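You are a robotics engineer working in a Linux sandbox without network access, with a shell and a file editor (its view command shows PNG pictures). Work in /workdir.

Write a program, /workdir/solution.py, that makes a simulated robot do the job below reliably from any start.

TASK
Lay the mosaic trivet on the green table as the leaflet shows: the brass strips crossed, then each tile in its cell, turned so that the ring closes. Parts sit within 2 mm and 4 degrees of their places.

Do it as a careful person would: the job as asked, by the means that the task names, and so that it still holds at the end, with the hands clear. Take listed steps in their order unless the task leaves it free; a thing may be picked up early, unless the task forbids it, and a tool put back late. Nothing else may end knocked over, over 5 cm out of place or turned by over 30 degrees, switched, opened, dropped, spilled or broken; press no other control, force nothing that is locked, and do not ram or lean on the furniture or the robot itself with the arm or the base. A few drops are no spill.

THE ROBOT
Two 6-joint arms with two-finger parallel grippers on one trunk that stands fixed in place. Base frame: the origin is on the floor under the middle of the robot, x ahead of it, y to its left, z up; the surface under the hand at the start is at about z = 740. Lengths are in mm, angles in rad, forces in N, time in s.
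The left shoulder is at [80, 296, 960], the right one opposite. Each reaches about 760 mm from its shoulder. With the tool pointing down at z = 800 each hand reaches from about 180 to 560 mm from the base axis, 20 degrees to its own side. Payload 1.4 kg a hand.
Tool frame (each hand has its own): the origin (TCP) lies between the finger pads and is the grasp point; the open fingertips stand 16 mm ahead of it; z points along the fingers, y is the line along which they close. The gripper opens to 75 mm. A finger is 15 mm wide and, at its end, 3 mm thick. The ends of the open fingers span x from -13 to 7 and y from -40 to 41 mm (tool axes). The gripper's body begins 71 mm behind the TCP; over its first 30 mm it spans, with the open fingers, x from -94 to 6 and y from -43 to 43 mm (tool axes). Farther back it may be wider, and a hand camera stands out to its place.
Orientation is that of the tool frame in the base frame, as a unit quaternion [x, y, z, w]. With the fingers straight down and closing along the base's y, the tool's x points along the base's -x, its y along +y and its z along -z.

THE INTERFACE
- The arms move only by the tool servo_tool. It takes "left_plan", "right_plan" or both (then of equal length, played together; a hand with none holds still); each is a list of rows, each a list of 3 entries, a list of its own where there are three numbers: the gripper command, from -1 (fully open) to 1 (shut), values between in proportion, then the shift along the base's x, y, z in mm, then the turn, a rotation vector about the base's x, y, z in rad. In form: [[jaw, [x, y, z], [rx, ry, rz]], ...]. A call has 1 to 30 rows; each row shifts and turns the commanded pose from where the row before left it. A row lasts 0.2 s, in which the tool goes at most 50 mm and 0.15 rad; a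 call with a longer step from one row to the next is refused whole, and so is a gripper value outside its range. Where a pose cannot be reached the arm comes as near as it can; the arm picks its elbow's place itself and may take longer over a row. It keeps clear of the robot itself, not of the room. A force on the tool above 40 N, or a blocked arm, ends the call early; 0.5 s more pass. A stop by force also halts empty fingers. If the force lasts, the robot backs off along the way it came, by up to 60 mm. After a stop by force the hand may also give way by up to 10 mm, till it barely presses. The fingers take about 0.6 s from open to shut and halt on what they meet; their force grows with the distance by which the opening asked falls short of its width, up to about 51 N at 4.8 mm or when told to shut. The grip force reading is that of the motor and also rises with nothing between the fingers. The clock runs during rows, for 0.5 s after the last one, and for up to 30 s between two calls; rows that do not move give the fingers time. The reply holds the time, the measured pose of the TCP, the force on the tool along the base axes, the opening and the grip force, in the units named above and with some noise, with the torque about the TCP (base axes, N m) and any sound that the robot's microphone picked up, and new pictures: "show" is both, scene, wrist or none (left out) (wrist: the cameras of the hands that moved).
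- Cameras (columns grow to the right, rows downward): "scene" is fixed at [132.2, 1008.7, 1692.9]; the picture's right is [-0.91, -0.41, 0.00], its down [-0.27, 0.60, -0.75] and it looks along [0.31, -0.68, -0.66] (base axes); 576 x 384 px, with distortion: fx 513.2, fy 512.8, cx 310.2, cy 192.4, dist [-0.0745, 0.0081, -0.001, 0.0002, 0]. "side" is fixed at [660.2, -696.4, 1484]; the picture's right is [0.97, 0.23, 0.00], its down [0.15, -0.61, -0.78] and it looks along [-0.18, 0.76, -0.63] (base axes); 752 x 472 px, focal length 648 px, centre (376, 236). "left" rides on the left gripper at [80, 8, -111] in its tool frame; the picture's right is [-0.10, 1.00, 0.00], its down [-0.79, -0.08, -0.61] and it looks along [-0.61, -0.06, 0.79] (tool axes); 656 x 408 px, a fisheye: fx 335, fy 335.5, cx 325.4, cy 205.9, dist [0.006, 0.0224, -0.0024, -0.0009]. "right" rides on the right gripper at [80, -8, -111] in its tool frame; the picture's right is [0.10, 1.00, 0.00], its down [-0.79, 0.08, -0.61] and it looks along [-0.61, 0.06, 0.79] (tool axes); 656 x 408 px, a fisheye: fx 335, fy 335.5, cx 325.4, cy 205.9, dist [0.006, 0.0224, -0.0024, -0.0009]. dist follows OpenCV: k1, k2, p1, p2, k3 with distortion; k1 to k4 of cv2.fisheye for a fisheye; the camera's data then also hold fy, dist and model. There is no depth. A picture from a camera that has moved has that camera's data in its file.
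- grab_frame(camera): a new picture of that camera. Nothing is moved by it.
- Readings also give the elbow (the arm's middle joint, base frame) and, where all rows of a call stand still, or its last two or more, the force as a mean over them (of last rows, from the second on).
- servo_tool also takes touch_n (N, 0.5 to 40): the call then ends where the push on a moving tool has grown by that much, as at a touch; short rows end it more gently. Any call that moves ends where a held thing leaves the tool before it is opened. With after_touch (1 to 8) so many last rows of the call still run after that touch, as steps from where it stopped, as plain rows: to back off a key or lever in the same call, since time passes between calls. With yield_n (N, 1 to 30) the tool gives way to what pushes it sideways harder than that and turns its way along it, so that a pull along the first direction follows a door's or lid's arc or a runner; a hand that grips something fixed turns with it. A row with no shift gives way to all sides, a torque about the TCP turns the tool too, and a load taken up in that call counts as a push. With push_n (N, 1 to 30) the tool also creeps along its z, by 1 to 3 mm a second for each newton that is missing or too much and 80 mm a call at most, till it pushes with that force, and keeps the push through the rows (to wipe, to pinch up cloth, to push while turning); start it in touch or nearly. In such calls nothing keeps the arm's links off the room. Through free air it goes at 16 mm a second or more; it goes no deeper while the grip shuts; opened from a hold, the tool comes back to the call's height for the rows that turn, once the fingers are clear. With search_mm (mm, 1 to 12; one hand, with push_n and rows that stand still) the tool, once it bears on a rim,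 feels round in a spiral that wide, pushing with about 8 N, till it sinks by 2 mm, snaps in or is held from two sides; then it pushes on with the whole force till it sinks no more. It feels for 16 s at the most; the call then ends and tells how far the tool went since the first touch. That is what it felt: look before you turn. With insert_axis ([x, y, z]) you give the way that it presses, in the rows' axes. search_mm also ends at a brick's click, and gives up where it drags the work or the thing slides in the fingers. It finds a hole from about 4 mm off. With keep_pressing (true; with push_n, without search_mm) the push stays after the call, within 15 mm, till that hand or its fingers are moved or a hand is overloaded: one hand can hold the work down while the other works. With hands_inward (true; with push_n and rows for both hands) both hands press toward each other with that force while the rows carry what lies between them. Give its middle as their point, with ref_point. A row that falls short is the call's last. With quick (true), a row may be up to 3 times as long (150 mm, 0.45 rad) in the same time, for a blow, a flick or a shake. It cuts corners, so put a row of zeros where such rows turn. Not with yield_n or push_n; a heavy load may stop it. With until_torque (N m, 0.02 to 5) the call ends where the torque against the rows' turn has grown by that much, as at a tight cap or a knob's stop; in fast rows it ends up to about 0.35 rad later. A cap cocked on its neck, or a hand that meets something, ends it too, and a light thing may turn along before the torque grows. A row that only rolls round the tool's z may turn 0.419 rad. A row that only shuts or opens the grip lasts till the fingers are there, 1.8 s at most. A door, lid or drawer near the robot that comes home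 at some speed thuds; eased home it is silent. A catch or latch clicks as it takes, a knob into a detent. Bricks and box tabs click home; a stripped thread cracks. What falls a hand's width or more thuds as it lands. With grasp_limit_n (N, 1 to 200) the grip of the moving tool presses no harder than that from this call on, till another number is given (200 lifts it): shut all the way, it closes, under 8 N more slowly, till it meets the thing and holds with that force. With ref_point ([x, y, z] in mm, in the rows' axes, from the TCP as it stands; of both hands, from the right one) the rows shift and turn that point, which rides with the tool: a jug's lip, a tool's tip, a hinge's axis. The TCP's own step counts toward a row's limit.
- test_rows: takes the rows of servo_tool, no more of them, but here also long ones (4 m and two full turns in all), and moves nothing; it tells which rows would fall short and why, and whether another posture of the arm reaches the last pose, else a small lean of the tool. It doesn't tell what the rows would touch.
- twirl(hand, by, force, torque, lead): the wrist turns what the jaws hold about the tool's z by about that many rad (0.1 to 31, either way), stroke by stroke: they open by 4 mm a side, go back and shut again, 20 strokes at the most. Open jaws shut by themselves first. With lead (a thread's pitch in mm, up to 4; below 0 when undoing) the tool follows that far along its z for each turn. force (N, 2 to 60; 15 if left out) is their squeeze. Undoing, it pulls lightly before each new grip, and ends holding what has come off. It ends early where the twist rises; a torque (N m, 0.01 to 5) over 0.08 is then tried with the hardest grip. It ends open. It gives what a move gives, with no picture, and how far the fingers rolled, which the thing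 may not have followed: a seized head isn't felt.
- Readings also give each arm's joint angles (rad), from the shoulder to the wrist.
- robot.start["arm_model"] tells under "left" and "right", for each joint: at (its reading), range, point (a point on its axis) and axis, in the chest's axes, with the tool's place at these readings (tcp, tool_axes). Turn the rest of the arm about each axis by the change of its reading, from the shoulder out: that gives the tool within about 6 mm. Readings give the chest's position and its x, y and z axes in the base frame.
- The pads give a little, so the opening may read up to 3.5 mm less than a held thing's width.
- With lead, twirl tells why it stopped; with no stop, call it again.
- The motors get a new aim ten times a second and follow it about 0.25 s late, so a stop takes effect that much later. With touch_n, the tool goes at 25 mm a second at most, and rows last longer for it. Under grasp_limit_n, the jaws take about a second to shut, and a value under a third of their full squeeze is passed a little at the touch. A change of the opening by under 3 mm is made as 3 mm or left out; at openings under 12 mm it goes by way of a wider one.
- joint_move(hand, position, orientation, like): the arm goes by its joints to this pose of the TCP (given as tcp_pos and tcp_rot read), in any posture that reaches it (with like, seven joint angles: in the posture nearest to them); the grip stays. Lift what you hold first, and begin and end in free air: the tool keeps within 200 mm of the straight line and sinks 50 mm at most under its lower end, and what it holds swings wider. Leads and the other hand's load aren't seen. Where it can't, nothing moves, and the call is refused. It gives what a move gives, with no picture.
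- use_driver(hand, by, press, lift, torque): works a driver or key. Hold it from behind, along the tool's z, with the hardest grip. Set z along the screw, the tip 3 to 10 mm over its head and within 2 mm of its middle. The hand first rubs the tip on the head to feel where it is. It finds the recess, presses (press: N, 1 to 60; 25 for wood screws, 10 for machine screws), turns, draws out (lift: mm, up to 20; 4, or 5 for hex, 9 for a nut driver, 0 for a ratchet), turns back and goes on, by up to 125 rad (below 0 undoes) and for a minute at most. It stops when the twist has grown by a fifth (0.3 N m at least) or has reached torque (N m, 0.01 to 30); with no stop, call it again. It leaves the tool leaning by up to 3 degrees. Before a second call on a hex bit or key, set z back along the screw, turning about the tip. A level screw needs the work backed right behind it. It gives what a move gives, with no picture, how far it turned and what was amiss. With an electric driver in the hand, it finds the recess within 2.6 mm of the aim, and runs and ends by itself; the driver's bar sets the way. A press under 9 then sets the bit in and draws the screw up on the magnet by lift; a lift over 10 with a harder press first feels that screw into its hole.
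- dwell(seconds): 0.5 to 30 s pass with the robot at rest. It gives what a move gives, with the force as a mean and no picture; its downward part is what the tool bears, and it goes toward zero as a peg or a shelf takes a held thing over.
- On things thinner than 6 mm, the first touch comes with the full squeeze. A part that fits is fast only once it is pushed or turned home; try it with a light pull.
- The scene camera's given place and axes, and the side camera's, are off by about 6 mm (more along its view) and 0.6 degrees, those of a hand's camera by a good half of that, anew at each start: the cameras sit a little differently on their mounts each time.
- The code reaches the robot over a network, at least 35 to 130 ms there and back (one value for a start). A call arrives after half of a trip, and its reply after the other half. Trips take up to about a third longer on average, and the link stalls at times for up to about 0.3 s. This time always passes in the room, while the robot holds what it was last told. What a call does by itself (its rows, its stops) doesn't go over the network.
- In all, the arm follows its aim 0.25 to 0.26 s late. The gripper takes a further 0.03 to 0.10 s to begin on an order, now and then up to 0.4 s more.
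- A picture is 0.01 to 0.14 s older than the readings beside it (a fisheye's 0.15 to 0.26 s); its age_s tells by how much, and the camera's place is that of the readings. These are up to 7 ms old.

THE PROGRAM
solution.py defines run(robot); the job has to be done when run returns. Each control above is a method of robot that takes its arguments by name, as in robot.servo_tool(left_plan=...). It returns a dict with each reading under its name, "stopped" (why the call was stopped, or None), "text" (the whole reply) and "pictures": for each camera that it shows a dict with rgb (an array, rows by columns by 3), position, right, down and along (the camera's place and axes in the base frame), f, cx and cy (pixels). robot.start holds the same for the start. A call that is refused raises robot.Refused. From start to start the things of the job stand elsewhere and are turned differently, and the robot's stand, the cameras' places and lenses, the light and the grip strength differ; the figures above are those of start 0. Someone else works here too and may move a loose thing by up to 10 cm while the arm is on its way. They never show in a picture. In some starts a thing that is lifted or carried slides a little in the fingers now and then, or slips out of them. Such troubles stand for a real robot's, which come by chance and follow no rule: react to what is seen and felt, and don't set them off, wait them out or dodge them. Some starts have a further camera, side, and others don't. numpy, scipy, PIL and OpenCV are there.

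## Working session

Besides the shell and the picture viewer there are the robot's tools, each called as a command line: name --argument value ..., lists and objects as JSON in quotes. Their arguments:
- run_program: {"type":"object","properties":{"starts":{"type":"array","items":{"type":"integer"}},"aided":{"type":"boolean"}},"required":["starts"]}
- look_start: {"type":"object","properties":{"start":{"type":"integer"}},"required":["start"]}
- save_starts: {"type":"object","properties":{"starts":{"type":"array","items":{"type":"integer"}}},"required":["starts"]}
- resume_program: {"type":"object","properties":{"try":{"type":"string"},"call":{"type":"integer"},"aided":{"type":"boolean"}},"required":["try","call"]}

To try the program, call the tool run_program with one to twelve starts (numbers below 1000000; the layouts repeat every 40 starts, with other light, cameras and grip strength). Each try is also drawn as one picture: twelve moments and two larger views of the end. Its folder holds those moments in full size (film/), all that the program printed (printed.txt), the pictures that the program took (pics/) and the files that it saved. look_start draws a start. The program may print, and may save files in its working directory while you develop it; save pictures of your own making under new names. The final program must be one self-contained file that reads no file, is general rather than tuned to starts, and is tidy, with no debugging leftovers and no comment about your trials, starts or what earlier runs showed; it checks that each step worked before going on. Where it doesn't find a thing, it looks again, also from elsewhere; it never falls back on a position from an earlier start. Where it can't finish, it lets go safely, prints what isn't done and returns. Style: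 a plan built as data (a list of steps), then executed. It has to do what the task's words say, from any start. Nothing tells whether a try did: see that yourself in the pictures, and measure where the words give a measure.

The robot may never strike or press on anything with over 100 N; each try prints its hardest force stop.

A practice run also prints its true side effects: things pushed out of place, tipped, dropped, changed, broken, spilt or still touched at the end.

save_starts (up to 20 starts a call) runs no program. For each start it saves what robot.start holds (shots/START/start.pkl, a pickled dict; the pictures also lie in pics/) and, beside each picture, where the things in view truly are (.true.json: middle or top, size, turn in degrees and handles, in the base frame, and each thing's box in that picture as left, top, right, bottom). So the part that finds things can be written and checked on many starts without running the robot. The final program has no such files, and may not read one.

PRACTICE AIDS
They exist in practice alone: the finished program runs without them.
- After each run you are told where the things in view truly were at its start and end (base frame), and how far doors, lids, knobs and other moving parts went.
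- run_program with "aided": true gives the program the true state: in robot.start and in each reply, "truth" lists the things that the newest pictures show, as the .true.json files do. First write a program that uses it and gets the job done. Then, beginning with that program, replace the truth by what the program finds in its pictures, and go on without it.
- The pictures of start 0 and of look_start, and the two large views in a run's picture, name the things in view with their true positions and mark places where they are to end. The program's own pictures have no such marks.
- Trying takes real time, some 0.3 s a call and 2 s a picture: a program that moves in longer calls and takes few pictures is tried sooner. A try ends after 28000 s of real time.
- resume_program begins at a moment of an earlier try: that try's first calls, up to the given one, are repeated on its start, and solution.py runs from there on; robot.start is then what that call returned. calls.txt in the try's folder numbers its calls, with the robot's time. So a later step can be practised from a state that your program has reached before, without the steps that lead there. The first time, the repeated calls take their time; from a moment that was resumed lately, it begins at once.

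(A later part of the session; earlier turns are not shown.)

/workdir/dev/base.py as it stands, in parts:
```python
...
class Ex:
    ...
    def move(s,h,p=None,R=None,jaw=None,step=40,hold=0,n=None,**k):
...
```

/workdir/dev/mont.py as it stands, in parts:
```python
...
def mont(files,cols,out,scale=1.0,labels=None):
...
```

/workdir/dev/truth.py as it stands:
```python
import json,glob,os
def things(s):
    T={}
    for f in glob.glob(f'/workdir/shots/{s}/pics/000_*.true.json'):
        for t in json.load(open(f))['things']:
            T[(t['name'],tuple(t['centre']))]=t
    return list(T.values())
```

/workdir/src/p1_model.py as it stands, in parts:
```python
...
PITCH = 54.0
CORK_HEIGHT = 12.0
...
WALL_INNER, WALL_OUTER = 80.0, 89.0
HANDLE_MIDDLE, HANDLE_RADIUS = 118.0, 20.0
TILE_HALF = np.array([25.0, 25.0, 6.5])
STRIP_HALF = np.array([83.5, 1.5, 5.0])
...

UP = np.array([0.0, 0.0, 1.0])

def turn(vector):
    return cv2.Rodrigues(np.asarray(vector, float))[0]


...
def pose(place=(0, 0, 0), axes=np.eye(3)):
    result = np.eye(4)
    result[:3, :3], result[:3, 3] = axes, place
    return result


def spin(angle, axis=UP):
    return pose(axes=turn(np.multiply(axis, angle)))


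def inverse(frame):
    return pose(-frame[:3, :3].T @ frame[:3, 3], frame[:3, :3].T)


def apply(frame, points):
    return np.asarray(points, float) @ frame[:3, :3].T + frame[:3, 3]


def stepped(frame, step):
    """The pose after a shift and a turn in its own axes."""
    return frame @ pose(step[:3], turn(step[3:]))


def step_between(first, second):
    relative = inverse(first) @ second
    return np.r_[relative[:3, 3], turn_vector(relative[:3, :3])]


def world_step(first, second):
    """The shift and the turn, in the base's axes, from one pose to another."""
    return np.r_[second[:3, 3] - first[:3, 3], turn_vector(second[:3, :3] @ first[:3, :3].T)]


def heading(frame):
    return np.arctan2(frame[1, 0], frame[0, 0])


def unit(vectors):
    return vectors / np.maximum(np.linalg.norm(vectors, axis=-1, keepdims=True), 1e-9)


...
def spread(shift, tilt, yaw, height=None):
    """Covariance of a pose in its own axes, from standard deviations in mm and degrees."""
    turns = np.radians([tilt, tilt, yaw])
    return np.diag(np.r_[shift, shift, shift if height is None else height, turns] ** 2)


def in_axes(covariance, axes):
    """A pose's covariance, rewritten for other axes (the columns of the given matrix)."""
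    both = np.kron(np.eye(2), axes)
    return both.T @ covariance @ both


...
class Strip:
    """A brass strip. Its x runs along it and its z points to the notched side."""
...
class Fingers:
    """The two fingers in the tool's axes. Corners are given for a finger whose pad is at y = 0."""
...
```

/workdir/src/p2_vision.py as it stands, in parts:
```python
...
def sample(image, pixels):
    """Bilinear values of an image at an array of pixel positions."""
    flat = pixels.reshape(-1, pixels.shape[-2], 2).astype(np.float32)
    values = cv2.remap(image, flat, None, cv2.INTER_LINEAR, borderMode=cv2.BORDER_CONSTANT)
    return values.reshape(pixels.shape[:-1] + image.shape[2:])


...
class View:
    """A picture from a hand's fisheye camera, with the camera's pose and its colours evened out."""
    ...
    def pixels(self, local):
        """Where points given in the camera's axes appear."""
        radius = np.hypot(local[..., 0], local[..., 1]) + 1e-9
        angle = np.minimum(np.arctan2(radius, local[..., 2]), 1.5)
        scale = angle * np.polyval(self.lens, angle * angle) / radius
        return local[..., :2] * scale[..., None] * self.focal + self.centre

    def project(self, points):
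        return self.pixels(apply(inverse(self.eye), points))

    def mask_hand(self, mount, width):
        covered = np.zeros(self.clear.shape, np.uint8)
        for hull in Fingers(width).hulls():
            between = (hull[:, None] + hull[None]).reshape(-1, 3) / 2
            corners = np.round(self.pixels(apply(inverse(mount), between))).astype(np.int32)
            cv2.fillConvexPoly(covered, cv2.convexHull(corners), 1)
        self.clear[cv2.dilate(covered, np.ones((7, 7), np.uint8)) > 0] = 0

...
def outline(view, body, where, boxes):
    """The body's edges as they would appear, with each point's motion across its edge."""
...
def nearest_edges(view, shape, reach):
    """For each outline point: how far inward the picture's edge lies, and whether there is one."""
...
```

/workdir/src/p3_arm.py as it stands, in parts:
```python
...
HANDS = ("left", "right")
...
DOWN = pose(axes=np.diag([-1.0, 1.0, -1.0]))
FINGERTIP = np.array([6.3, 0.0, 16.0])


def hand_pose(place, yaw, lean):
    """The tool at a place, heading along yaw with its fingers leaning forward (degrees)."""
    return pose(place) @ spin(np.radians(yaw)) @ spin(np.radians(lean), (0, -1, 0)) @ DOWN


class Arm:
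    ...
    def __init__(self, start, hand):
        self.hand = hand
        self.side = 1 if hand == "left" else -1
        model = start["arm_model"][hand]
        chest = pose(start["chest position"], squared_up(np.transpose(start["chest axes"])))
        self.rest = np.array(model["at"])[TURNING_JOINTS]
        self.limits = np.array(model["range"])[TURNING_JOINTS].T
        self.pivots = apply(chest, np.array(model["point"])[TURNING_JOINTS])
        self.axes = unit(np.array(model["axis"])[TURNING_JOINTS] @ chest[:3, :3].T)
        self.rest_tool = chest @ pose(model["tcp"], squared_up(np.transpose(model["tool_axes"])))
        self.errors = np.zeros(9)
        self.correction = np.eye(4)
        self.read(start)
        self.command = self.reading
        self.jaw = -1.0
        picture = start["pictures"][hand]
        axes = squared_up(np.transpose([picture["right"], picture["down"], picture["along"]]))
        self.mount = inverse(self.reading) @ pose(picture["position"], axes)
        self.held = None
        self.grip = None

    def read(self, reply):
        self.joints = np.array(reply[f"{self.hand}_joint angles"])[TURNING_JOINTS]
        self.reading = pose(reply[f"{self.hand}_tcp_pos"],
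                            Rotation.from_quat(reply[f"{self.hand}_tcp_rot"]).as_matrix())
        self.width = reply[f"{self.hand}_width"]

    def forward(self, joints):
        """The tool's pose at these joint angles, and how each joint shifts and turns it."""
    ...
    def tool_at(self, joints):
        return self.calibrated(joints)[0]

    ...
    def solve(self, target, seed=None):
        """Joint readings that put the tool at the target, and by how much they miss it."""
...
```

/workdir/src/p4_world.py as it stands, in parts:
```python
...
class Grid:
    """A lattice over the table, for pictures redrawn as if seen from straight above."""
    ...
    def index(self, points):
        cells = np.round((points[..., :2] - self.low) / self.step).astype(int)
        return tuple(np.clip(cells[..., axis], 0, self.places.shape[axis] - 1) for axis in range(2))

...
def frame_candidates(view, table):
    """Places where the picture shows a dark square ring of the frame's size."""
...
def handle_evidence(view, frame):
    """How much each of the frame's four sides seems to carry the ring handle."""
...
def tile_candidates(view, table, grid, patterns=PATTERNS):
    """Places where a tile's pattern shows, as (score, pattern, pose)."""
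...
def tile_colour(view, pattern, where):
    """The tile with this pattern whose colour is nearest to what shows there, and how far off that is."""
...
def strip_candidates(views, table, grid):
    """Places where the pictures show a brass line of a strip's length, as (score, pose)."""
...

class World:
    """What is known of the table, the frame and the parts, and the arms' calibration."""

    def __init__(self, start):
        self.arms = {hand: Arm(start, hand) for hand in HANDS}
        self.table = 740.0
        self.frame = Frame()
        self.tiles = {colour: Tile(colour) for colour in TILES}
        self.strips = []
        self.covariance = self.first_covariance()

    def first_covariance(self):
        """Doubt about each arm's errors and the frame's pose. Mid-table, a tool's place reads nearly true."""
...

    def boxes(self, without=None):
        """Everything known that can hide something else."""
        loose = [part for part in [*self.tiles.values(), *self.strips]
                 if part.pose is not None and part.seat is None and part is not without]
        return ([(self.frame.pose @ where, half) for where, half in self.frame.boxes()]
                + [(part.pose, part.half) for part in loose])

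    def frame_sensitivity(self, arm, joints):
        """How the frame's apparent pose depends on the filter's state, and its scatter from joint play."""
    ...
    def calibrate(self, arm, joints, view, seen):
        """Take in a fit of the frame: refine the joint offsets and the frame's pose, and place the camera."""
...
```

```bash
cd /workdir; python - <<'E'
import re
p='src/p4_world.py';s=open(p).read()
s=s.replace('''class World:
    """What is known''','''def strip_fit(view, seed, table, boxes):
    """The best fit of a strip near the seed: on edge on the table or in the holder, or lying flat."""
    way = seed[:3, 3] - view.eye[:3, 3]
    doubt = np.diag(np.r_[12, 4, 2.5, np.radians([2, 2, 2.5])] ** 2)
    fits = []
    for height, roll in ((5, 0), (13, 0), (1.5, np.pi / 2)):
        where = (pose(seed[:3, 3] + way / way[2] * (table + height - seed[2, 3]))
                 @ spin(heading(seed)) @ spin(roll, AHEAD))
        fits.append(fit(view, Strip(where), where, in_axes(doubt, turn(roll * AHEAD)), boxes))
    return max(fits, key=lambda seen: seen.support)


def notch_evidence(view, where):
    """Above zero if the strip's notches show toward its z, below zero if they show opposite."""
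    face = np.sign(apply(inverse(where), view.eye[:3, 3])[1]) * STRIP_HALF[1]
    along = np.arange(-54, 54, 0.5)
    strengths = []
    for side in (1, -1):
        points = np.stack(np.broadcast_arrays(along, face, side * np.array([[2.0], [3.0], [4.0]])), 2)
        colours = sample(view.rgb, view.project(apply(where, points))).mean(0)
        odd = np.linalg.norm(colours - ndimage.median_filter(colours, (41, 1), mode="nearest"), axis=1)
        both = np.sqrt(np.prod(ndimage.uniform_filter1d(odd, 6).reshape(2, -1), 0))
        strengths.append(both[np.abs(along[:len(both)] + PITCH / 2) < 3].max() + 4)
    return np.log(strengths[0] / strengths[1])


class Clutter:
    """Whatever else is on the table. Dark patches count as flat, all others as tall."""
    flat, tall = 12.0, 100.0

    def __init__(self):
        self.grid = Grid(6)
        self.bare = np.zeros(self.grid.places.shape[:2], bool)
        self.darkness = np.zeros(self.bare.shape)

    def note(self, view, table):
        soft = cv2.GaussianBlur(view.rgb, (0, 0), 1.2)
        red, green, blue = np.moveaxis(soft, 2, 0)
        rough = np.linalg.norm(cv2.morphologyEx(np.log(soft + 30), cv2.MORPH_GRADIENT, np.ones((3, 3))), axis=2)
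        bare = ((green > red) & (green < 1.4 * red) & (green > blue) & (green < 1.5 * blue)
                & (green > 50) & (rough < 0.075) & (view.clear > 0))
        labels, _ = ndimage.label(ndimage.binary_opening(bare, iterations=3))
        bare = (labels > 0) & (np.bincount(labels.ravel()) > 1500)[labels]
        dark = (soft.max(2) < 115) & (np.ptp(soft, axis=2) < 0.4 * soft.max(2)) & (red < 1.2 * blue)
        layers = np.dstack([bare, view.clear * (dark - 0.4)]).astype(np.float32)
        bare, darkness = np.moveaxis(sample(layers, view.project(self.grid.points(table))), 2, 0)
        self.bare |= bare > 0.99
        self.darkness += darkness

    def redraw(self, known):
        """Leave out the known things (pose, half size) and work out the distances to the rest."""
        for where, half in known:
            local = apply(inverse(where), self.grid.points(where[2, 3]))
            self.bare |= (np.abs(local) < half + 7).all(2)
        labels, _ = ndimage.label(self.bare)
        top = np.argwhere(labels == np.argmax(np.bincount(labels[self.bare])))
        self.on_table = cv2.fillConvexPoly(np.zeros(labels.shape, np.uint8), cv2.convexHull(top[:, ::-1].astype(np.int32)), 1)
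        covered = ndimage.binary_opening(~self.bare, iterations=2)
        tall = ndimage.binary_opening(covered & (self.darkness <= 0), iterations=2)
        tall &= self.grid.places[..., 0] > 210
        self.to_covered, self.to_tall, self.to_edge = (
            self.grid.step * (ndimage.distance_transform_edt(~area) - ndimage.distance_transform_edt(area))
            for area in (covered, tall, self.on_table == 0))

    def gaps(self, points, table):
        """How far each point is from the flat things and from the tall ones."""
        cells, heights = self.grid.index(points), points[..., 2] - table
        return (np.maximum(self.to_covered[cells], heights - self.flat),
                np.maximum(self.to_tall[cells] - 10, heights - self.tall))


class World:
    """What is known''')
s=s.replace('''        self.strips = []
''','''        self.strips = []
        self.clutter = Clutter()
''')
s=s.replace('''    def boxes(self, without=None):
        """Everything known that can hide something else."""
        loose = [part for part in [*self.tiles.values(), *self.strips]
                 if part.pose is not None and part.seat is None and part is not without]
        return ([(self.frame.pose @ where, half) for where, half in self.frame.boxes()]
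                + [(part.pose, part.half) for part in loose])
''','''    def loose_parts(self):
        held = [arm.held for arm in self.arms.values()]
        return [part for part in [*self.tiles.values(), *self.strips]
                if part.pose is not None and part not in self.frame.parts and part not in held]

    def boxes(self, without=None):
        """Everything known that can hide something else or be in its way."""
        return ([(self.frame.pose @ where, half) for where, half in self.frame.boxes()]
                + [(part.pose, part.half) for part in self.loose_parts() if part is not without])

    def redraw_clutter(self):
        handle = self.frame.pose @ pose((HANDLE_MIDDLE - 10, 0, 0))
        self.clutter.redraw([(self.frame.pose, np.full(3, WALL_OUTER)), (handle, np.array([30, 20, 20]))]
                            + self.boxes())
''')
s+='''
    def sight_frame(self, arm, joints, view, boxes=(), doubt=0.0):
        """Fit the frame where it is expected and calibrate on it. Tells whether it was there."""
        sensitivity, scatter = self.frame_sensitivity(arm, joints)
        expected = sensitivity @ self.covariance @ sensitivity.T + 2 * scatter + doubt
        seen = fit(view, self.frame, self.frame.pose, expected, boxes)
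        show(view, self.frame, seen, boxes, "frame")  #D
        if seen.support < 0.65 or seen.visible < 0.12:
            return False
        self.covariance[18:, 18:] += doubt
        surprise = self.calibrate(arm, joints, view, seen)
        dbg("    frame sup %.2f vis %.2f chi %.1f" % (seen.support, seen.visible, surprise))  #D
        return True

    def find_frame(self, shots):
        """Find the frame in pictures (arm, joints, view) and calibrate the arms on it."""
        found = sorted(((candidates[0], shot) for shot in shots
                        if (candidates := frame_candidates(shot[2], self.table))), key=lambda pair: -pair[0][0])
        seeds = [(inverse(shot[2].eye) @ pose((x, y, self.table + CORK_HEIGHT)) @ spin(angle), shot)
                 for (_, x, y, angle), shot in found]
        fits = [(inverse(view.eye) @ seen.pose, seen, (arm, joints, view)) for seed, (arm, joints, view) in seeds
                if (seen := fit(view, self.frame, view.eye @ seed, spread(6, 3, 3, 12))).support > 0.7
                and seen.visible > 0.25]
        if not fits:
            return False
        middle = np.median([seen.pose[:3, 3] for _, seen, _ in fits[:3]], 0)
        fits = [entry for entry in fits if np.linalg.norm(entry[1].pose[:3, 3] - middle) < 60] or fits[:1]
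        first = fits[0][1].pose
        self.frame.pose = pose((*first[:2, 3], self.table + CORK_HEIGHT)) @ spin(heading(first))
        for _ in range(2):
            self.covariance, relative = self.first_covariance(), []
            for local, seen, (arm, joints, view) in fits:
                view.eye = arm.tool_at(joints) @ arm.mount
                self.calibrate(arm, joints, view, seen._replace(pose=view.eye @ local))
                relative.append(inverse(self.frame.pose) @ view.eye)
        for arm, joints, view in shots:
            view.eye = arm.tool_at(joints) @ arm.mount
        for (_, _, (_, _, view)), eye in zip(fits, relative):
            view.eye = self.frame.pose @ eye
        evidence = sum(handle_evidence(view, self.frame.pose) for _, _, (_, _, view) in fits)
        quarter = spin(np.argmax(evidence) * np.pi / 2)
        self.frame.pose = self.frame.pose @ quarter
        axes = block_diag(np.eye(18), quarter[:3, :3], quarter[:3, :3])
        self.covariance = axes.T @ self.covariance @ axes
        dbg("frame", len(fits), self.frame.pose[:3, 3], np.degrees(heading(self.frame.pose)), evidence)  #D
        return True

    def find_tiles(self, views, tiles):
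        """Look for these tiles all over the pictures. Gives those that were found."""
        wanted, best = {tile.colour: tile for tile in tiles}, {}
        for view in views:
            eye, taken = view.eye[:3, 3], []
            grid = Grid(2.5, eye[:2] - 260, eye[:2] + 340)
            for _, pattern, where in tile_candidates(view, self.table, grid, {tile.pattern for tile in tiles})[:14]:
                colour, mismatch = tile_colour(view, pattern, where)
                if colour not in wanted or mismatch > 35 or any(
                        np.linalg.norm(other - where[:3, 3]) < 40 for other in taken):
                    continue
                seen = fit(view, wanted[colour], where, spread(2.5, 1, 5, 3), self.boxes(wanted[colour]))
                merit = seen.support * seen.visible / np.sqrt(np.linalg.norm(seen.pose[:3, 3] - eye))
                if seen.support > 0.6:
                    taken.append(seen.pose[:3, 3])
                    best[colour] = max(best.get(colour, (0, None)), (merit, seen.pose), key=lambda pair: pair[0])
        for colour, (_, where) in best.items():
            wanted[colour].pose = where
        return [wanted[colour] for colour in best]

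    def find_strips(self, views):
        """Look for the strips that aren't seated yet."""
        self.strips, found = [], []
        for score, seed in strip_candidates(views, self.table, Grid(2, (150, -600), (820, 500)))[:14]:
            line = apply(seed, np.outer(np.linspace(-85, 85, 18), AHEAD))
            cells = self.clutter.grid.index(line)
            seated = any(np.abs(apply(inverse(self.frame.pose @ part.seat), line)[:, 1]).max() < 14
                         for part in self.frame.parts if isinstance(part, Strip))
            if seated or np.median(self.clutter.to_edge[cells]) < 20:
                continue
            nearest = sorted(views, key=lambda view: -sample(view.clear, view.project(line)[None]).mean() ** 2
                             / np.linalg.norm(view.eye[:3, 3] - seed[:3, 3]))
            seen = max((strip_fit(view, seed, self.table, self.boxes()) for view in nearest[:2]),
                       key=lambda seen: seen.support * seen.visible ** 0.3)
            merit = score * seen.support ** 3 * (0.3 + np.mean(self.clutter.to_tall[cells] > 6))
            dbg("  strip?", "%.2f %.2f %.2f" % (merit, score, seen.support), seen.pose[:3, 3])  #D
            if seen.support > 0.7 and merit > 0.15:
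                found.append((merit, seen.pose))
        missing = 4 - sum(isinstance(part, Strip) for part in self.frame.parts)
        self.strips = [Strip(where) for _, where in sorted(found, key=lambda pair: -pair[0])[:missing]]
'''
open(p,'w').write(s)
p='src/p1_model.py';s=open(p).read()
s=s.replace('UP = np.array([0.0, 0.0, 1.0])','AHEAD, LEFT, UP = np.eye(3)')
open(p,'w').write(s)
p='src/p3_arm.py';s=open(p).read()
s=s.replace('''        self.command = self.reading
        self.jaw = -1.0
''','''        self.aim = self.joints
        self.lag = np.outer((-1, 1), JOINT_FRICTION)
        self.jaw = -1.0
''')
s=s.replace('''FINGERTIP = np.array([6.3, 0.0, 16.0])
''','''FINGERTIP = np.array([6.3, 0.0, 16.0])
JOINT_FRICTION = np.array([0.004, 0.015, 0.015, 0.006, 0.006, 0.006])
OPEN = 75.0
''')
s+='''
    def joints_for(self, target):
        return self.solve(inverse(self.correction) @ target, self.joints)[0]

    def rows_through(self, aims, stride):
        """Rows that take the command through these joint angles, at most stride mm at a time."""
        rows = []
        for aim in aims:
            step = world_step(self.forward(self.aim)[0], self.forward(aim)[0])
            count = int(max(np.linalg.norm(step[:3]) / stride, np.linalg.norm(step[3:]) / 0.14)) + 1
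            rows += [[self.jaw, (step[:3] / count).tolist(), (step[3:] / count).tolist()]] * count
            self.aim = aim
        return rows
'''
open(p,'w').write(s)
E
cat > src/p5_planner.py <<'E'


# ---------------------------------------------------------------------------- choosing grasps

LEANS = (-15, 0, 10, 20, 28, 35, 42, 49)
TILE_GRIP_DEPTH, STRIP_GRIP_DEPTH = 6.0, 6.0
HOVER = 40.0

# One way to move a part: the arm, the tool's pose in the part's axes, and where the part goes.
Move = namedtuple("Move", "cost arm hold goal")


def hand_points(width):
    """Points on the outside of the fingers, the gripper's body, the camera and the wrist."""
    finger = np.array([(6.3, 2.6, 16), (-5.3, 2.6, 16), (6.3, 5, 2), (-18, 2, 2), (6.3, 7.5, -11),
                       (-30, 2, -11), (6.4, 16, -31), (6.4, 24, -51), (-55, 2, -40)]) + (0, width / 2, 0)
    body = [(6, 43, -71), (-45, 43, -71), (-94, 43, -71), (-94, 14, -71), (45, 25, -100), (92, 22, -104),
            (35, 40, -167)]
    one = np.vstack([finger, body])
    return np.vstack([one, one * (1, -1, 1)])


def part_points(part):
    return np.array(list(product(np.linspace(-1, 1, 5), (-1, 1), (-1, 1)))) * part.half


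def opening(part):
    return 64.0 if isinstance(part, Tile) else 20.0


def grasp_pose(top, back, lean):
    """The tool over a thing whose top is at this height, reaching down beside it."""
    middle = top + 5.8 * abs(np.sin(np.radians(lean)))
    return hand_pose((-back, 0, middle), 0, lean) @ pose((-0.5, 0, -FINGERTIP[2]))


def holds(part):
    """The tool's possible poses in the part's axes, each with a cost."""
    if isinstance(part, Tile):
        sides = [spin(quarter * np.pi / 2) for quarter in range(4)]
        top, backs = TILE_HALF[2] - TILE_GRIP_DEPTH, {0: 0.0, 12: 2.0}
    else:
        upright = spin(0 if part.pose[2, 2] > 0 else np.pi, AHEAD)
        sides = [upright, upright @ spin(np.pi)]
        top, backs = STRIP_HALF[2] - STRIP_GRIP_DEPTH, {14: 0.0, 50: 1.5}
    return [(extra + ((lean - 18) / 25) ** 2, side @ grasp_pose(top, back, lean))
            for side, (back, extra), lean in product(sides, backs.items(), LEANS)]


class Planner:
    """Chooses arms, grasps and paths by what the arms can reach and what is in the way."""

    def __init__(self, world):
        self.world = world

    @staticmethod
    def strain(arm, tool):
        """A cost that rises near the ends of the joints' ranges and is endless out of reach."""
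        joints, miss = arm.solve(tool)
        if miss > 1:
            return np.inf
        room = np.minimum(joints - arm.limits[0], arm.limits[1] - joints)
        return (np.sum((np.maximum(0.2 - room, 0) / 0.08) ** 2) + (max(0.9 - joints[2], 0) / 0.25) ** 2
                + 0.6 * (joints[4] - np.pi / 2) ** 2 + 0.05 * joints[5] ** 2)

    def crowding(self, tool, width, boxes):
        """A cost that rises as the hand comes near anything."""
        local = hand_points(width)
        points = apply(tool, local)
        flat, tall = self.world.clutter.gaps(points, self.world.table)
        for where, half in boxes:
            flat = np.minimum(flat, (np.abs(apply(inverse(where), points)) - half).max(1))
        margins = 3 + 0.14 * (FINGERTIP[2] - local[:, 2])
        flat[2:16] = np.minimum(flat, points[:, 2] - self.world.table)[2:16]
        return (2 * np.clip(1 - flat / margins, 0, 3).max() ** 2
                + 4 * np.clip(1 - tall / (margins + 12), 0, 3).max() ** 2)

    def cost(self, arm, tool, width, boxes):
        """What it costs to bring the hand down to this pose."""
        strain = self.strain(arm, tool)
        if strain < np.inf:
            strain = max(strain, self.strain(arm, pose(UP * HOVER) @ tool))
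        return strain + self.crowding(tool, width, boxes) if strain < np.inf else strain

    def moves(self, part, options, goals, width):
        """The options (cost, arm, hold) that can be had with the part at one of the goals, cheapest first."""
        boxes = self.world.boxes(part)
        moves = [Move(cost + self.cost(arm, goal @ hold, width, boxes), arm, hold, goal)
                 for (cost, arm, hold), goal in product(options, goals)]
        return sorted((move for move in moves if move.cost < np.inf), key=lambda move: move.cost)

    def route(self, part, seats):
        """The next move toward a seat: straight there, or to a free spot for a better grasp."""
        options = [(cost, arm, hold) for arm in self.world.arms.values() for cost, hold in holds(part)]
        picks = self.moves(part, options, [part.pose], opening(part))
        narrow = 2 * part.half[1]
        direct = self.moves(part, [pick[:3] for pick in picks], seats, narrow)
        if direct and direct[0].cost < 5:
            return direct[0], True
        places = self.moves(part, options, seats, narrow)
        best = Move(direct[0].cost - 3 if direct else np.inf, None, None, None)
        for first, second in product(self.shortlist(picks), self.shortlist(places)):
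            if first.cost + second.cost < best.cost:
                for stop in self.moves(part, [first[:3]], self.free_spots(part), opening(part))[:12]:
                    total = stop.cost + second.cost + self.cost(
                        second.arm, stop.goal @ second.hold, opening(part), self.world.boxes(part))
                    best = min(best, stop._replace(cost=total), key=lambda move: move.cost)
        if best.arm is not None:
            return best, False
        return (direct[0], True) if direct else (None, False)

    @staticmethod
    def shortlist(moves):
        return [move for hand in HANDS for move in [move for move in moves if move.arm.hand == hand][:1]]

    def free_spots(self, part):
        """Poses for the part on bare table within easy reach."""
        world, spots = self.world, []
        boxes = world.boxes(part)
        upright = spin(0 if part.pose[2, 2] > 0 else np.pi, AHEAD)
        for x, y, yaw in product(range(270, 420, 35), range(-240, 241, 60), range(0, 360, 30)):
            where = pose((x, y, world.table + part.half[2])) @ spin(np.radians(yaw)) @ upright
            points = apply(where, part_points(part))
            room = min([world.clutter.to_covered[world.clutter.grid.index(points)].min()]
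                       + [(np.abs(apply(inverse(other), points)) - half)[:, :2].max(1).min() for other, half in boxes])
            spots.append((min(room, 45) - 0.03 * np.hypot(x - 330, y - np.clip(part.pose[1, 3], -120, 120)), where))
        return [where for _, where in sorted(spots, key=lambda spot: -spot[0])[:72]]

    def side_look(self, strip):
        """An arm and a pose from which a strip is seen from its side."""
        middle = strip.pose[:3, 3]
        boxes, looks = self.world.boxes(), []
        for arm, across, lean, distance in product(self.world.arms.values(), (90, 65, 115, 45, 135, -90, -65, -115, -45, -135),
                                                   (0, 15, 30, 42), (185, 240)):
            sight = apply(arm.mount, distance * np.array([0, -np.sin(0.3), np.cos(0.3)]))
            tool = hand_pose(middle, np.degrees(heading(strip.pose)) + across, lean) @ pose(-sight)
            looks.append((self.strain(arm, tool) + self.crowding(tool, opening(strip), boxes)
                          + ((abs(across) - 90) / 30) ** 2 + ((lean - 25) / 25) ** 2 + (distance - 185) / 40, arm, tool))
        return sorted((look for look in looks if look[0] < np.inf), key=lambda look: look[0])

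    def path(self, arm, goal):
        """Joint angles along a way to the goal that stays low, but clear of everything."""
        world, start = self.world, arm.tool_at(arm.joints)
        end = arm.solve(goal)[0]
        count = int(max(np.linalg.norm(goal[:3, 3] - start[:3, 3]) / 45, np.abs(end - arm.joints).max() / 0.25)) + 1
        if count == 1:
            return [end]
        local = hand_points(arm.width)
        if arm.held:
            local = np.vstack([local, apply(arm.grip, part_points(arm.held))])
        stations = []
        for share in np.linspace(0, 1, count + 1):
            seed = arm.joints + share * (end - arm.joints)
            tool = pose(start[:3, 3] + share * (goal - start)[:3, 3], arm.tool_at(seed)[:3, :3])
            points = apply(tool, local)
            near_tall = world.clutter.to_tall[world.clutter.grid.index(points)] < 25
            floor = world.table + np.where(near_tall, Clutter.tall + 20, 42)
            stations.append((seed, tool, max((floor - points[:, 2]).max(), 0)))
        lifts = ndimage.maximum_filter1d([lift for _, _, lift in stations], 3)
        return [arm.solve(pose(UP * lift) @ tool, seed)[0] for (seed, tool, _), lift in zip(stations, lifts)] + [end]
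E
cat > src/p6_motion.py <<'E'


# ---------------------------------------------------------------------------- moving

class Trouble(Exception):
    """A step didn't go as meant."""


class Motion:
    """Moves the arms, allowing for their soft and sticky joints, and takes their pictures."""

    def __init__(self, robot, world, planner):
        self.robot, self.world, self.planner = robot, world, planner

    def play(self, paths, stride=40.0, rest=0, show="none"):
        """Send each arm's command through its joint angles, then rest for some rows."""
        plans = {arm: arm.rows_through(aims, stride) for arm, aims in paths.items()}
        length = max(map(len, plans.values())) + rest
        for arm, rows in plans.items():
            rows += [[arm.jaw, [0, 0, 0], [0, 0, 0]]] * (length - len(rows))
        for first in range(0, length, 30):
            reply = self.robot.servo_tool(show=show if first + 30 >= length else "none", **{
                f"{arm.hand}_plan": rows[first:first + 30] for arm, rows in plans.items()})
            for arm in self.world.arms.values():
                arm.read(reply)
            if reply["stopped"]:
                for arm in paths:
                    arm.aim = arm.joints
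                raise Trouble(reply["stopped"])
        return reply

    def look(self, *arms):
        """A picture from each of these arms."""
        reply = self.play({arm: [] for arm in arms}, rest=1, show="wrist")
        views = []
        for arm in arms:
            arm.correction = np.eye(4)
            views.append(View(reply["pictures"][arm.hand], arm.tool @ arm.mount))
            views[-1].mask_hand(arm.mount, arm.width)
        return views[0] if len(arms) == 1 else views

    def set_jaws(self, arm, width):
        jaw = 1 - 2 * width / OPEN
        if jaw != arm.jaw:
            arm.jaw = jaw
            self.play({arm: []}, rest=1)

    def park(self, arm):
        goal = hand_pose((270, 380 * arm.side, self.world.table + 200), 10 * arm.side, 0)
        if np.linalg.norm(arm.tool[:3, 3] - goal[:3, 3]) > 40:
            self.play({arm: self.planner.path(arm, goal)})

    def travel(self, arm, goal, alone=True):
        """A long move, with the other arm out of the way."""
        for other in self.world.arms.values():
            if alone and other is not arm:
                self.park(other)
        path = [arm.joints] + self.planner.path(arm, inverse(arm.correction) @ goal)
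        aims = [after + np.where(after > before, arm.lag[1], arm.lag[0]) * np.minimum(np.abs(after - before) / 0.01, 1)
                for before, after in zip(path, path[1:])]
        self.play({arm: aims}, 30.0 if arm.held else 48.0)

    def creep(self, arm, goal, free=True, stride=5.0):
        """A short, exact move to these joint angles, with each joint's friction taken up first."""
        way = np.sign(goal - arm.joints) * (np.abs(goal - arm.joints) > 0.0012)
        lag = np.select([way < 0, way > 0], arm.lag, arm.aim - arm.joints)
        self.play({arm: [arm.joints + lag, goal + lag]}, stride)
        if free:
            arm.lag = np.where([way < 0, way > 0], arm.aim - arm.joints, arm.lag)
        dbg("      creep", "free" if free else "push", (1000 * (arm.joints - goal)).round(), way, world_step(arm.tool_at(goal), arm.tool_at(arm.joints))[:3].round(1), level=2)  #D

    def settle(self, arm, target, onward):
        """Come to the target with each joint already turning the way that leads on, so that none has play."""
        goal = arm.joints_for(target)
        way = np.where(arm.joints_for(onward) < goal, -1, 1)
        back = np.maximum(way * (goal - arm.joints_for(pose(UP * 12) @ target)), 0.018)
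        self.creep(arm, goal - way * back, stride=12.0)
        self.creep(arm, goal - way * 0.002)

    def relax(self, arm):
        """Stop pushing."""
        self.play({arm: [arm.joints + arm.lag.mean(0)]}, 10.0)

    def rise(self, arm, height):
        self.creep(arm, arm.joints_for(pose(UP * height) @ arm.tool), stride=10.0)
E
```

```text
(no output)
```

```bash
cd /workdir; python - <<'E'
p='src/p6_motion.py';s=open(p).read()
a=s.index('    def look(self');b=s.index('    def set_jaws')
s=s[:a]+'''    def pictures(self, arms):
        return self.play({arm: [] for arm in arms}, rest=1, show="wrist")["pictures"]

    def look(self, arm):
        arm.correction = np.eye(4)
        return arm.view(self.pictures([arm])[arm.hand], arm.joints)

'''+s[b:]
s=s.replace('''        path = [arm.joints] + self.planner.path(arm, inverse(arm.correction) @ goal)
''','''        arm.correction = np.eye(4)
        path = [arm.joints] + self.planner.path(arm, goal)
''')
open(p,'w').write(s)
p='src/p3_arm.py';s=open(p).read()
s+='''
    def view(self, picture, joints):
        view = View(picture, self.tool_at(joints) @ self.mount)
        view.mask_hand(self.mount, self.width)
        return view

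    def find_mount(self, pictures):
        """Correct the camera's place on the hand by where the fingers show in its pictures."""
        fits = [fit(View(picture, self.mount), Fingers(self.width), np.eye(4), spread(3.5, 0.3, 0.3))
                for picture in pictures]
        step = np.median([step_between(np.eye(4), seen.pose) for seen in fits], 0)
        self.mount = inverse(stepped(np.eye(4), step)) @ self.mount
'''
open(p,'w').write(s)
p='src/p4_world.py';s=open(p).read()
s=s.replace('''        self.darkness = np.zeros(self.bare.shape)
''','''        self.darkness = np.zeros(self.bare.shape)
        self.to_covered = self.to_tall = self.to_edge = np.full(self.bare.shape, np.inf)
''')
s=s.replace('''        self.on_table = cv2.fillConvexPoly(np.zeros(labels.shape, np.uint8), cv2.convexHull(top[:, ::-1].astype(np.int32)), 1)
''','''        beyond = cv2.fillConvexPoly(np.ones(labels.shape, np.uint8), cv2.convexHull(top[:, ::-1].astype(np.int32)), 0)
''').replace("self.on_table == 0","beyond > 0")
open(p,'w').write(s)
E
cat > src/p7_job.py <<'E'


# ---------------------------------------------------------------------------- doing the job

# Where the left hand looks from: x, y, height over the table, yaw and lean. The right mirrors it.
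SURVEY = ((280, 340, 180, 0, -17), (440, 350, 180, 0, 0), (560, 300, 160, -10, 20),
          (540, 90, 160, -20, 22), (420, 70, 170, -10, 2), (270, 90, 170, -20, -12))
TILE_TILT, STRIP_TILT = np.radians(4.0), np.radians(3.5)


def strip_doubt(along, across, height, pitch, yaw):
    return np.diag(np.r_[along, across, height, np.radians([1.0, pitch, yaw])] ** 2)


class Job:
    def __init__(self, robot):
        self.world = World(robot.start)
        self.planner = Planner(self.world)
        self.motion = Motion(robot, self.world, self.planner)
        self.arms = list(self.world.arms.values())

    # ---- looking

    def survey(self):
        """Look over the whole table and find the frame and every part that isn't seated."""
        world, taken = self.world, []
        for arm in self.arms:
            self.motion.set_jaws(arm, OPEN)
        for stations in zip(SURVEY, SURVEY[::-1]):
            self.motion.play({arm: self.planner.path(arm, hand_pose((x, y * arm.side, world.table + height),
                                                                    yaw * arm.side, lean))
                              for arm, (x, y, height, yaw, lean) in zip(self.arms, stations)})
            pictures = self.motion.pictures(self.arms)
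            taken += [(arm, arm.joints, pictures[arm.hand]) for arm in self.arms]
        if world.frame.pose is None:
            for arm in self.arms:
                arm.find_mount([picture for owner, _, picture in taken if owner is arm])
        shots = [(arm, joints, arm.view(picture, joints)) for arm, joints, picture in taken]
        if not world.find_frame(shots):
            raise Trouble("the frame wasn't found")
        views = [view for _, _, view in shots]
        loose = [tile for tile in world.tiles.values() if tile not in world.frame.parts]
        for tile in loose:
            tile.pose = None
        world.find_tiles(views, loose)
        for view in views:
            world.clutter.note(view, world.table)
        world.redraw_clutter()
        world.find_strips(views)
        dbg_world(world)  #D

    def sight_frame(self, arm, view):
        """Find the frame in a close picture, which tells where the hand truly is."""
        boxes = [(part.pose, part.half) for part in self.world.loose_parts()]
        if arm.held:
            boxes.append((arm.tool @ arm.grip, arm.held.half))
        if not any(self.world.sight_frame(arm, arm.joints, view, boxes, doubt)
                   for doubt in (spread(0.3, 0.01, 0.1, 0.01), spread(8, 0.01, 4, 0.01))):
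            raise Trouble("the frame isn't where it was")
        arm.correction = view.eye @ inverse(arm.tool_at(arm.joints) @ arm.mount)

    def sight_part(self, view, part, doubt):
        boxes = self.world.boxes(part)
        seen = fit(view, part, part.pose, doubt, boxes)
        show(view, part, seen, boxes, part.name)  #D
        dbg("    part sup %.2f vis %.2f" % (seen.support, seen.visible), dbg_step(part.pose, seen.pose))  #D
        if seen.support < 0.6 or seen.visible < 0.3:
            raise Trouble(f"the {part.name} isn't where it was")
        part.pose = seen.pose

    def sight_held(self, arm):
        """See how the part sits in the fingers and where they are over the frame."""
        view, part = self.motion.look(arm), arm.held
        doubt = spread(2, 2, 1) if isinstance(part, Tile) else strip_doubt(3, 0.7, 0.5, 0.3, 0.7)
        seen = fit(view, part, arm.tool @ arm.grip, doubt)
        show(view, part, seen, (), "held")  #D
        dbg("    held sup %.2f vis %.2f" % (seen.support, seen.visible), dbg_step(arm.tool @ arm.grip, seen.pose))  #D
        if seen.support > 0.5:
            arm.grip = inverse(arm.tool) @ seen.pose
        self.sight_frame(arm, view)

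    def inspect(self, strip):
        """Look at a strip from its side, to see how it lies and where its notches are."""
        for _, arm, tool in self.planner.side_look(strip)[:1]:
            self.motion.set_jaws(arm, opening(strip))
            self.motion.travel(arm, tool)
            view = self.motion.look(arm)
            boxes = self.world.boxes(strip)
            seen = strip_fit(view, strip.pose, self.world.table, boxes)
            show(view, strip, seen, boxes, "side")  #D
            evidence = notch_evidence(view, seen.pose)
            dbg("    side sup %.2f vis %.2f notch %.2f" % (seen.support, seen.visible, evidence), seen.pose[:3, 3], np.degrees(seen.pose[2, :2]))  #D
            if seen.support < 0.7:
                raise Trouble("the strip isn't where it was")
            strip.pose = seen.pose
            if abs(strip.pose[2, 0]) < 0.03 and abs(strip.pose[2, 2]) > 0.9:
                strip.pose = pose(seen.pose[:3, 3]) @ spin(heading(seen.pose))
            strip.pose = strip.pose @ spin(0 if evidence > 0 else np.pi, AHEAD)
            strip.notch_evidence = abs(evidence)

    def align(self, arm, target, onward, sense):
        """Settle at a target that each look places anew, till what is left lies the way onward."""
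        for _ in range(4):
            way = np.sign(arm.joints_for(onward()) - arm.joints_for(target()))
            way = self.motion.settle(arm, target(), onward())
            sense()
            left = world_step(arm.tool, target())
            back = (way * (arm.joints - arm.joints_for(target())))[[0, 4, 5]]
            dbg("    align", left[:3].round(1), np.degrees(left[3:]).round(1), (1000 * back).round())  #D
            if np.linalg.norm(left[:2]) < 3 and np.linalg.norm(left[3:]) < 0.03 and (back < (0.0015, 0.006, 0.004)).all():
                return

    # ---- picking up

    def pick(self, arm, part, hold):
        motion, tile = self.motion, isinstance(part, Tile)
        motion.set_jaws(arm, opening(part))
        motion.travel(arm, pose(UP * HOVER) @ part.pose @ hold)
        self.sight_part(motion.look(arm), part, spread(8, 2, 6, 4) if tile else strip_doubt(6, 5, 3, 0.3, 3))
        near = spread(2, 1, 2) if tile else strip_doubt(2, 2, 2, 0.2, 1)
        self.align(arm, lambda: pose(UP * 13) @ part.pose @ hold, lambda: part.pose @ hold,
                   lambda: self.sight_part(motion.look(arm), part, near))
        for _ in range(3):
            motion.creep(arm, arm.joints_for(part.pose @ hold))
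            self.sight_part(motion.look(arm), part, near)
            left = world_step(arm.tool, part.pose @ hold)
            dbg("    at grasp", left[:3].round(1), np.degrees(left[3:]).round(1))  #D
            if abs(left[2]) < 0.9 and np.linalg.norm(left[:2]) < 2.5:
                break
        motion.set_jaws(arm, 0)
        dbg("    width", arm.width)  #D
        if not -3.6 < arm.width - 2 * part.half[1] < 1:
            raise Trouble(f"the {part.name} isn't between the fingers")
        slip = step_between(inverse(hold), inverse(arm.tool) @ part.pose)
        closing = np.tile(np.abs(hold[:3, 1]) > 0.5, 2)
        arm.held, arm.grip = part, stepped(inverse(hold), slip * (closing ^ [True, True, True, False, False, False]))
        motion.rise(arm, 30)

    # ---- setting down

    def let_go(self, arm, width):
        part = arm.held
        part.pose = arm.tool @ arm.grip
        self.motion.relax(arm)
        arm.held = None
        self.motion.set_jaws(arm, width)
        self.motion.rise(arm, 30)

    def set_down(self, arm, part, goal):
        self.motion.travel(arm, pose(UP * 15) @ goal @ inverse(arm.grip))
        self.motion.creep(arm, arm.joints_for(goal @ inverse(arm.grip)))
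        self.motion.creep(arm, arm.joints_for(pose(UP * -6) @ goal @ inverse(arm.grip)), free=False)
        self.let_go(arm, opening(part))
        part.pose = goal

    def insert(self, arm, part, seat):
        """Lower the part's leading corner into its seat, push it against the sides there, and then down."""
        frame, motion = self.world.frame, self.motion
        toward_wrist = (seat @ inverse(arm.grip))[:3, 0] * (1, 1, 0)
        lead = np.round(unit(toward_wrist))
        if isinstance(part, Tile):
            sideways = np.cross(UP, lead)
            taken = [np.linalg.norm(other.seat[:3, 3] - seat[:3, 3] - PITCH * sideways) < 9 for other in frame.parts]
            lead, tilt = lead + sideways * (-1 if any(taken) else 1), TILE_TILT
            reach = 2 * TILE_HALF[0]
        else:
            tilt, reach = STRIP_TILT, STRIP_HALF[0]

        def tool(back, depth, share=1.0):
            tilted = pose(seat[:3, 3], turn(np.cross(UP, lead) * tilt * share) @ seat[:3, :3])
            shift = -lead * back + UP * (WALL_HEIGHT - depth + reach * np.sin(tilt * share))
            return frame.pose @ pose(shift) @ tilted @ inverse(arm.grip)

        motion.travel(arm, tool(2, -20))
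        self.sight_held(arm)
        self.align(arm, lambda: tool(2, -7), lambda: tool(-4, 4), lambda: self.sight_held(arm))
        report = lambda name: (self.sight_held(arm), dbg("   ", name, dbg_step(frame.pose @ seat, arm.tool @ arm.grip, frame.pose)))  #D
        motion.creep(arm, arm.joints_for(tool(2, 3.5)))
        report("caught")  #D
        motion.creep(arm, arm.joints_for(tool(-4, 4)), free=False)
        report("pushed")  #D
        if isinstance(part, Strip):
            motion.creep(arm, arm.joints_for(tool(-3, 5, 0)), free=False)
            report("level")  #D
        motion.creep(arm, arm.joints_for(tool(-3, 16, isinstance(part, Tile))), free=False)
        report("down")  #D
        self.let_go(arm, 54.5 if isinstance(part, Tile) else 14)
        motion.set_jaws(arm, opening(part))
        view = motion.look(arm)
        self.sight_frame(arm, view)
        part.pose = frame.pose @ seat
        self.sight_part(view, part, spread(2, 4, 2, 3) if isinstance(part, Tile) else strip_doubt(2, 1, 3, 2, 1))
        dbg("    RESULT", dbg_step(frame.pose @ seat, part.pose, frame.pose))  #D
        part.seat = seat
        frame.parts.append(part)
        if part in self.world.strips:
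            self.world.strips.remove(part)

    def lay(self, part, seats):
        for _ in range(4):
            frame = self.world.frame.pose
            move, final = self.planner.route(part, [frame @ seat for seat in seats])
            if move is None:
                raise Trouble(f"the {part.name} is out of reach")
            dbg("  move", part.name, move.arm.hand, "cost %.1f" % move.cost, final, "lean %.0f" % np.degrees(np.arcsin(-(part.pose @ move.hold)[2, 0])), "from", part.pose[:2, 3].round(), "to", move.goal[:2, 3].round())  #D
            self.pick(move.arm, part, move.hold)
            if final:
                return self.insert(move.arm, part, inverse(frame) @ move.goal)
            self.set_down(move.arm, part, move.goal)

    def lay_strip(self, seat):
        for strip in sorted(self.world.strips, key=lambda strip: -strip.pose[1, 3]):
            if not strip.notch_evidence:
                self.inspect(strip)
            if strip.pose[2, 2] * seat[2, 2] > 0.9:
                return self.lay(strip, [seat, seat @ spin(np.pi)])
        raise Trouble("no strip stands the right way up")

    def lay_tile(self, colour):
        tile = self.world.tiles[colour]
        self.lay(tile, [tile.home @ spin(quarter * np.pi / 2) for quarter in range(4 if tile.pattern == "centre" else 1)])


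def run(robot):
    job = Job(robot)
    job.survey()
    seats = [pose((x, 0, 5)) @ spin(np.pi / 2) for x in (27, -27)] + [pose((0, y, 5)) @ spin(np.pi, AHEAD) for y in (27, -27)]
    plan = [(job.lay_strip, seat) for seat in seats] + [(job.lay_tile, colour) for colour in (
        "black", "purple", "teal", "red", "orange", "brown", "yellow", "green", "blue")]
    for step, what in plan:
        dbg("STEP", what if isinstance(what, str) else what[:2, 3])  #D
        step(what)
    for arm in job.arms:
        job.motion.park(arm)
E
python - <<'E'
p='/workdir/src/p6_motion.py';s=open(p).read()
s=s.replace('''        self.creep(arm, goal - way * 0.002)
''','''        self.creep(arm, goal - way * 0.002)
        return way
''');open(p,'w').write(s)
p='/workdir/src/p7_job.py';s=open(p).read()
s=s.replace('''            way = np.sign(arm.joints_for(onward()) - arm.joints_for(target()))
''','');open(p,'w').write(s)
E
cat > dev/hook.py <<'E'


# ======================= development hook
import pickle as _pickle, traceback as _tb, time as _time, os as _os
np.set_printoptions(suppress=True, linewidth=200, precision=1)
_LOG, _LINES, _SHOW, _FITS = [], [], None, []
def dbg(*a, level=1):
    line = "%3d " % (len(_LOG) - 1) + " ".join(str(x) for x in a)
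    _LINES.append(line)
    if level == 0: print(line)
def dbg_step(a, b, axes=None):
    s = world_step(a, b)
    R = (a if axes is None else axes)[:3, :3]
    return "%s %s" % ((s[:3] @ R).round(1), np.degrees(s[3:] @ R).round(1))
def dbg_world(w):
    dbg("tiles", {c: t.pose[:3, 3].round().tolist() if t.pose is not None else None for c, t in w.tiles.items()})
    dbg("errors", [(a.errors * np.r_[[1000] * 6, 1, 1, 1]).round() for a in w.arms.values()])
def show(view, body, seen, boxes, name):
    shape = outline(view, body, seen.pose, boxes)
    if len(shape.pixels):
        o, f = nearest_edges(view, shape, 1.5)
        _FITS.append((len(_LOG) - 1, name, shape.pixels.astype(np.float32), f & (np.abs(o) < .9)))
class _Logged:
    def __init__(s, robot):
        s.robot, s.start, s.Refused = robot, robot.start, robot.Refused
        s.note("start", {}, robot.start)
    def note(s, name, k, r):
        r = dict(r)
        r["pictures"] = {c: {**p, "rgb": cv2.imencode(".png", np.asarray(p["rgb"]), [cv2.IMWRITE_PNG_COMPRESSION, 1])[1]} for c, p in (r.get("pictures") or {}).items()}
        _LOG.append((name, k, r))
    def __getattr__(s, name):
        def call(**k):
            r = getattr(s.robot, name)(**k)
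            s.note(name, k, r)
            if r.get("stopped"): dbg("STOPPED", r["stopped"][:150], level=0)
            for key in r:
                if "sound" in key or "heard" in key: dbg("SOUND", r[key], level=0)
            return r
        return call
_run = run
def run(robot):
    t0 = _time.process_time()
    try:
        _run(_Logged(robot))
    except Exception:
        print(_tb.format_exc()[-700:]); _LINES.append(_tb.format_exc())
    finally:
        print("calls", len(_LOG), "pictures", sum(len(l[2]["pictures"]) for l in _LOG), "cpu %.0f" % (_time.process_time() - t0))
        open("trace.txt", "w").write("\n".join(_LINES) + "\n")
        _pickle.dump(_LOG, open("log.pkl", "wb")); _pickle.dump(_FITS, open("fits.pkl", "wb"))
E
cat > build.sh <<'E'
#!/bin/sh
cd /workdir
if [ "$1" = final ]; then cat src/p*.py | grep -v '#D$' > solution.py; else cat src/p*.py dev/hook.py $2 > solution.py; fi
python -m py_compile solution.py && wc -l solution.py
E
chmod +x build.sh; ./build.sh
cat > dev/lib.py <<'E'
import sys,pickle,time,glob,os
sys.path.insert(0,'/workdir/dev')
from mont import *
import truth
for _f in sorted(glob.glob('/workdir/src/p[0-9]*.py'))+['/workdir/dev/hook.py']: exec(compile(open(_f).read(),_f,'exec'))
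np.set_printoptions(suppress=True,linewidth=200,precision=2)
LINES=_LINES;LOG=_LOG
def folder(run): return sorted(glob.glob(f'/workdir/runs/{run}*'))[-1]
def load(run):
    log=pickle.load(open(folder(run)+'/log.pkl','rb'))
    for l in log:
        for p in (l[2].get('pictures') or {}).values():
            if p['rgb'].ndim<3: p['rgb']=cv2.imdecode(p['rgb'],1)
    return log
def overlay(view,body,where,boxes=(),im=None,z=2):
    if im is None: im=cv2.resize(np.clip(view.rgb[...,::-1]*(0.6+0.4*view.clear[...,None]),0,255).astype(np.uint8),None,fx=z,fy=z,interpolation=cv2.INTER_CUBIC)
    sh=outline(view,body,where,boxes)
    if not len(sh.pixels): return im
    o,f=nearest_edges(view,sh,1.5)
    for p,oo,ff in zip(sh.pixels,o,f):
        q=(p+.5)*z-.5
        if abs(q).max()<5000: cv2.circle(im,(int(q[0]*8),int(q[1]*8)),8,(255,255,0) if ff and abs(oo)<.9 else (255,0,255),-1,cv2.LINE_AA,3)
    return im
E
cat > dev/pics.py <<'E'
"usage: pics.py run calls... [z=1] [c=3] [crop=x0,y0,x1,y1 (upright)] [raw]"
import sys,pickle,glob,cv2,numpy as np
sys.path.insert(0,'/workdir/dev')
from mont import mont
d=sorted(glob.glob(f'/workdir/runs/{sys.argv[1]}*'))[-1];log=pickle.load(open(d+'/log.pkl','rb'));F=pickle.load(open(d+'/fits.pkl','rb'))
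o=dict(a.split('=') for a in sys.argv[2:] if '=' in a);z=float(o.get('z',.8));ims=[];L=[]
I=[i for i,l in enumerate(log) if l[2]['pictures']]
for n in [int(a) for a in sys.argv[2:] if a.isdigit()]:
    n=min(I,key=lambda i:abs(i-n))
    for c,p in log[n][2]['pictures'].items():
        im=cv2.resize(cv2.imdecode(p['rgb'],1)[...,::-1],None,fx=z,fy=z,interpolation=cv2.INTER_CUBIC if z>1 else cv2.INTER_AREA)
        for k,name,px,ok in F:
            if k==n and 'raw' not in sys.argv:
                for q,g in zip((px+.5)*z-.5,ok):
                    if abs(q).max()<5000: cv2.circle(im,(int(q[0]*8),int(q[1]*8)),7,(255,255,0) if g else (255,0,255),-1,cv2.LINE_AA,3)
        im=np.ascontiguousarray(im[::-1,::-1])
        if 'crop' in o:
            x0,y0,x1,y1=[int(float(v)*z) for v in o['crop'].split(',')];im=im[y0:y1,x0:x1]
        ims.append(im);L.append(n)
mont(ims,int(o.get('c',3)),'/workdir/view/a.png',1,L)
E
cat > dev/t4.py <<'E'
from lib import *
# offline check of the survey and the planner on the recorded surveys
class Fake:
    Refused=Exception
    def __init__(s,log): s.log=log;s.start=log[0][2];s.i=0
    def servo_tool(s,show='none',**k):
        if show=='wrist': s.i+=1
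        return s.log[s.i][2]
for n in sys.argv[1:]:
    del LINES[:];t0=time.time()
    job=Job(Fake(load(f'009_start{n}')));job.survey();W=job.world
    print(n,'%.0f s'%(time.time()-t0),[l for l in LINES if 'frame' in l],sum(t.pose is not None for t in W.tiles.values()),[l[13:17] for l in LINES if 'strip?' in l],len(W.strips))
    pickle.dump(W,open(f'/tmp/w{n}.pkl','wb'))
    out=[]
    for c,t in W.tiles.items():
        t0=time.time();m,f=job.planner.route(t,[W.frame.pose@t.home])
        out.append('%s:%s'%(c[:3],'NONE' if m is None else '%s%.1f%s/%d'%(m.arm.hand[0],m.cost,'' if f else 'S',round(np.degrees(np.arcsin(-(t.pose@m.hold)[2,0]))))))
    for st in W.strips:
        L=job.planner.side_look(st)
        out.append('look%.1f'%L[0][0] if L else 'nolook')
    print('   ',*out,'%.1f'%(time.time()-t0))
E
cd dev; python t4.py 0 7 19
```

```text
1479 solution.py
0 16 s [' -1 frame 7 [527.94 106.7  752.15] -0.3888943718182724 [ 49.42   1.46  -3.45 -18.82]'] 9 ['0.75', '0.67', '0.65', '0.59', '0.00', '0.01'] 4
    bla:l0.1/20 ora:l0.3/28 red:r3.7S/49 pur:l1.5S/35 tea:l2.3/-16 gre:l5.8S/35 blu:l6.9/42 yel:r11.3/49 bro:l5.1/20 look0.3 look0.2 look0.3 look0.3 5.2
7 13 s [' -1 frame 9 [523.48 -86.65 751.86] -0.7500372398690709 [ 29.48  -3.81 -13.27  -7.33]'] 9 ['0.75', '0.96', '0.70', '0.60', '0.00'] 4
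    bla:r0.0/20 ora:l0.9S/35 red:r1.4S/27 pur:l0.5/28 tea:NONE gre:r6.0/42 blu:r7.3S/47 yel:r7.0/42 bro:l4.9S/20 look0.3 look0.6 look0.3 look0.3 6.6
19 14 s [' -1 frame 8 [530.36 -91.43 751.75] -0.07208070055593607 [ 43.5   -4.77  -3.52 -18.29]'] 9 ['1.01', '0.82', '0.80', '0.91', '0.00'] 4
    bla:l2.0/49 ora:r0.2/28 red:r7.1S/41 pur:r0.0/20 tea:l0.6S/20 gre:r6.8/41 blu:r6.1S/20 yel:r5.9S/42 bro:l8.0/41 look0.3 look0.3 look0.3 look0.3 5.4
```

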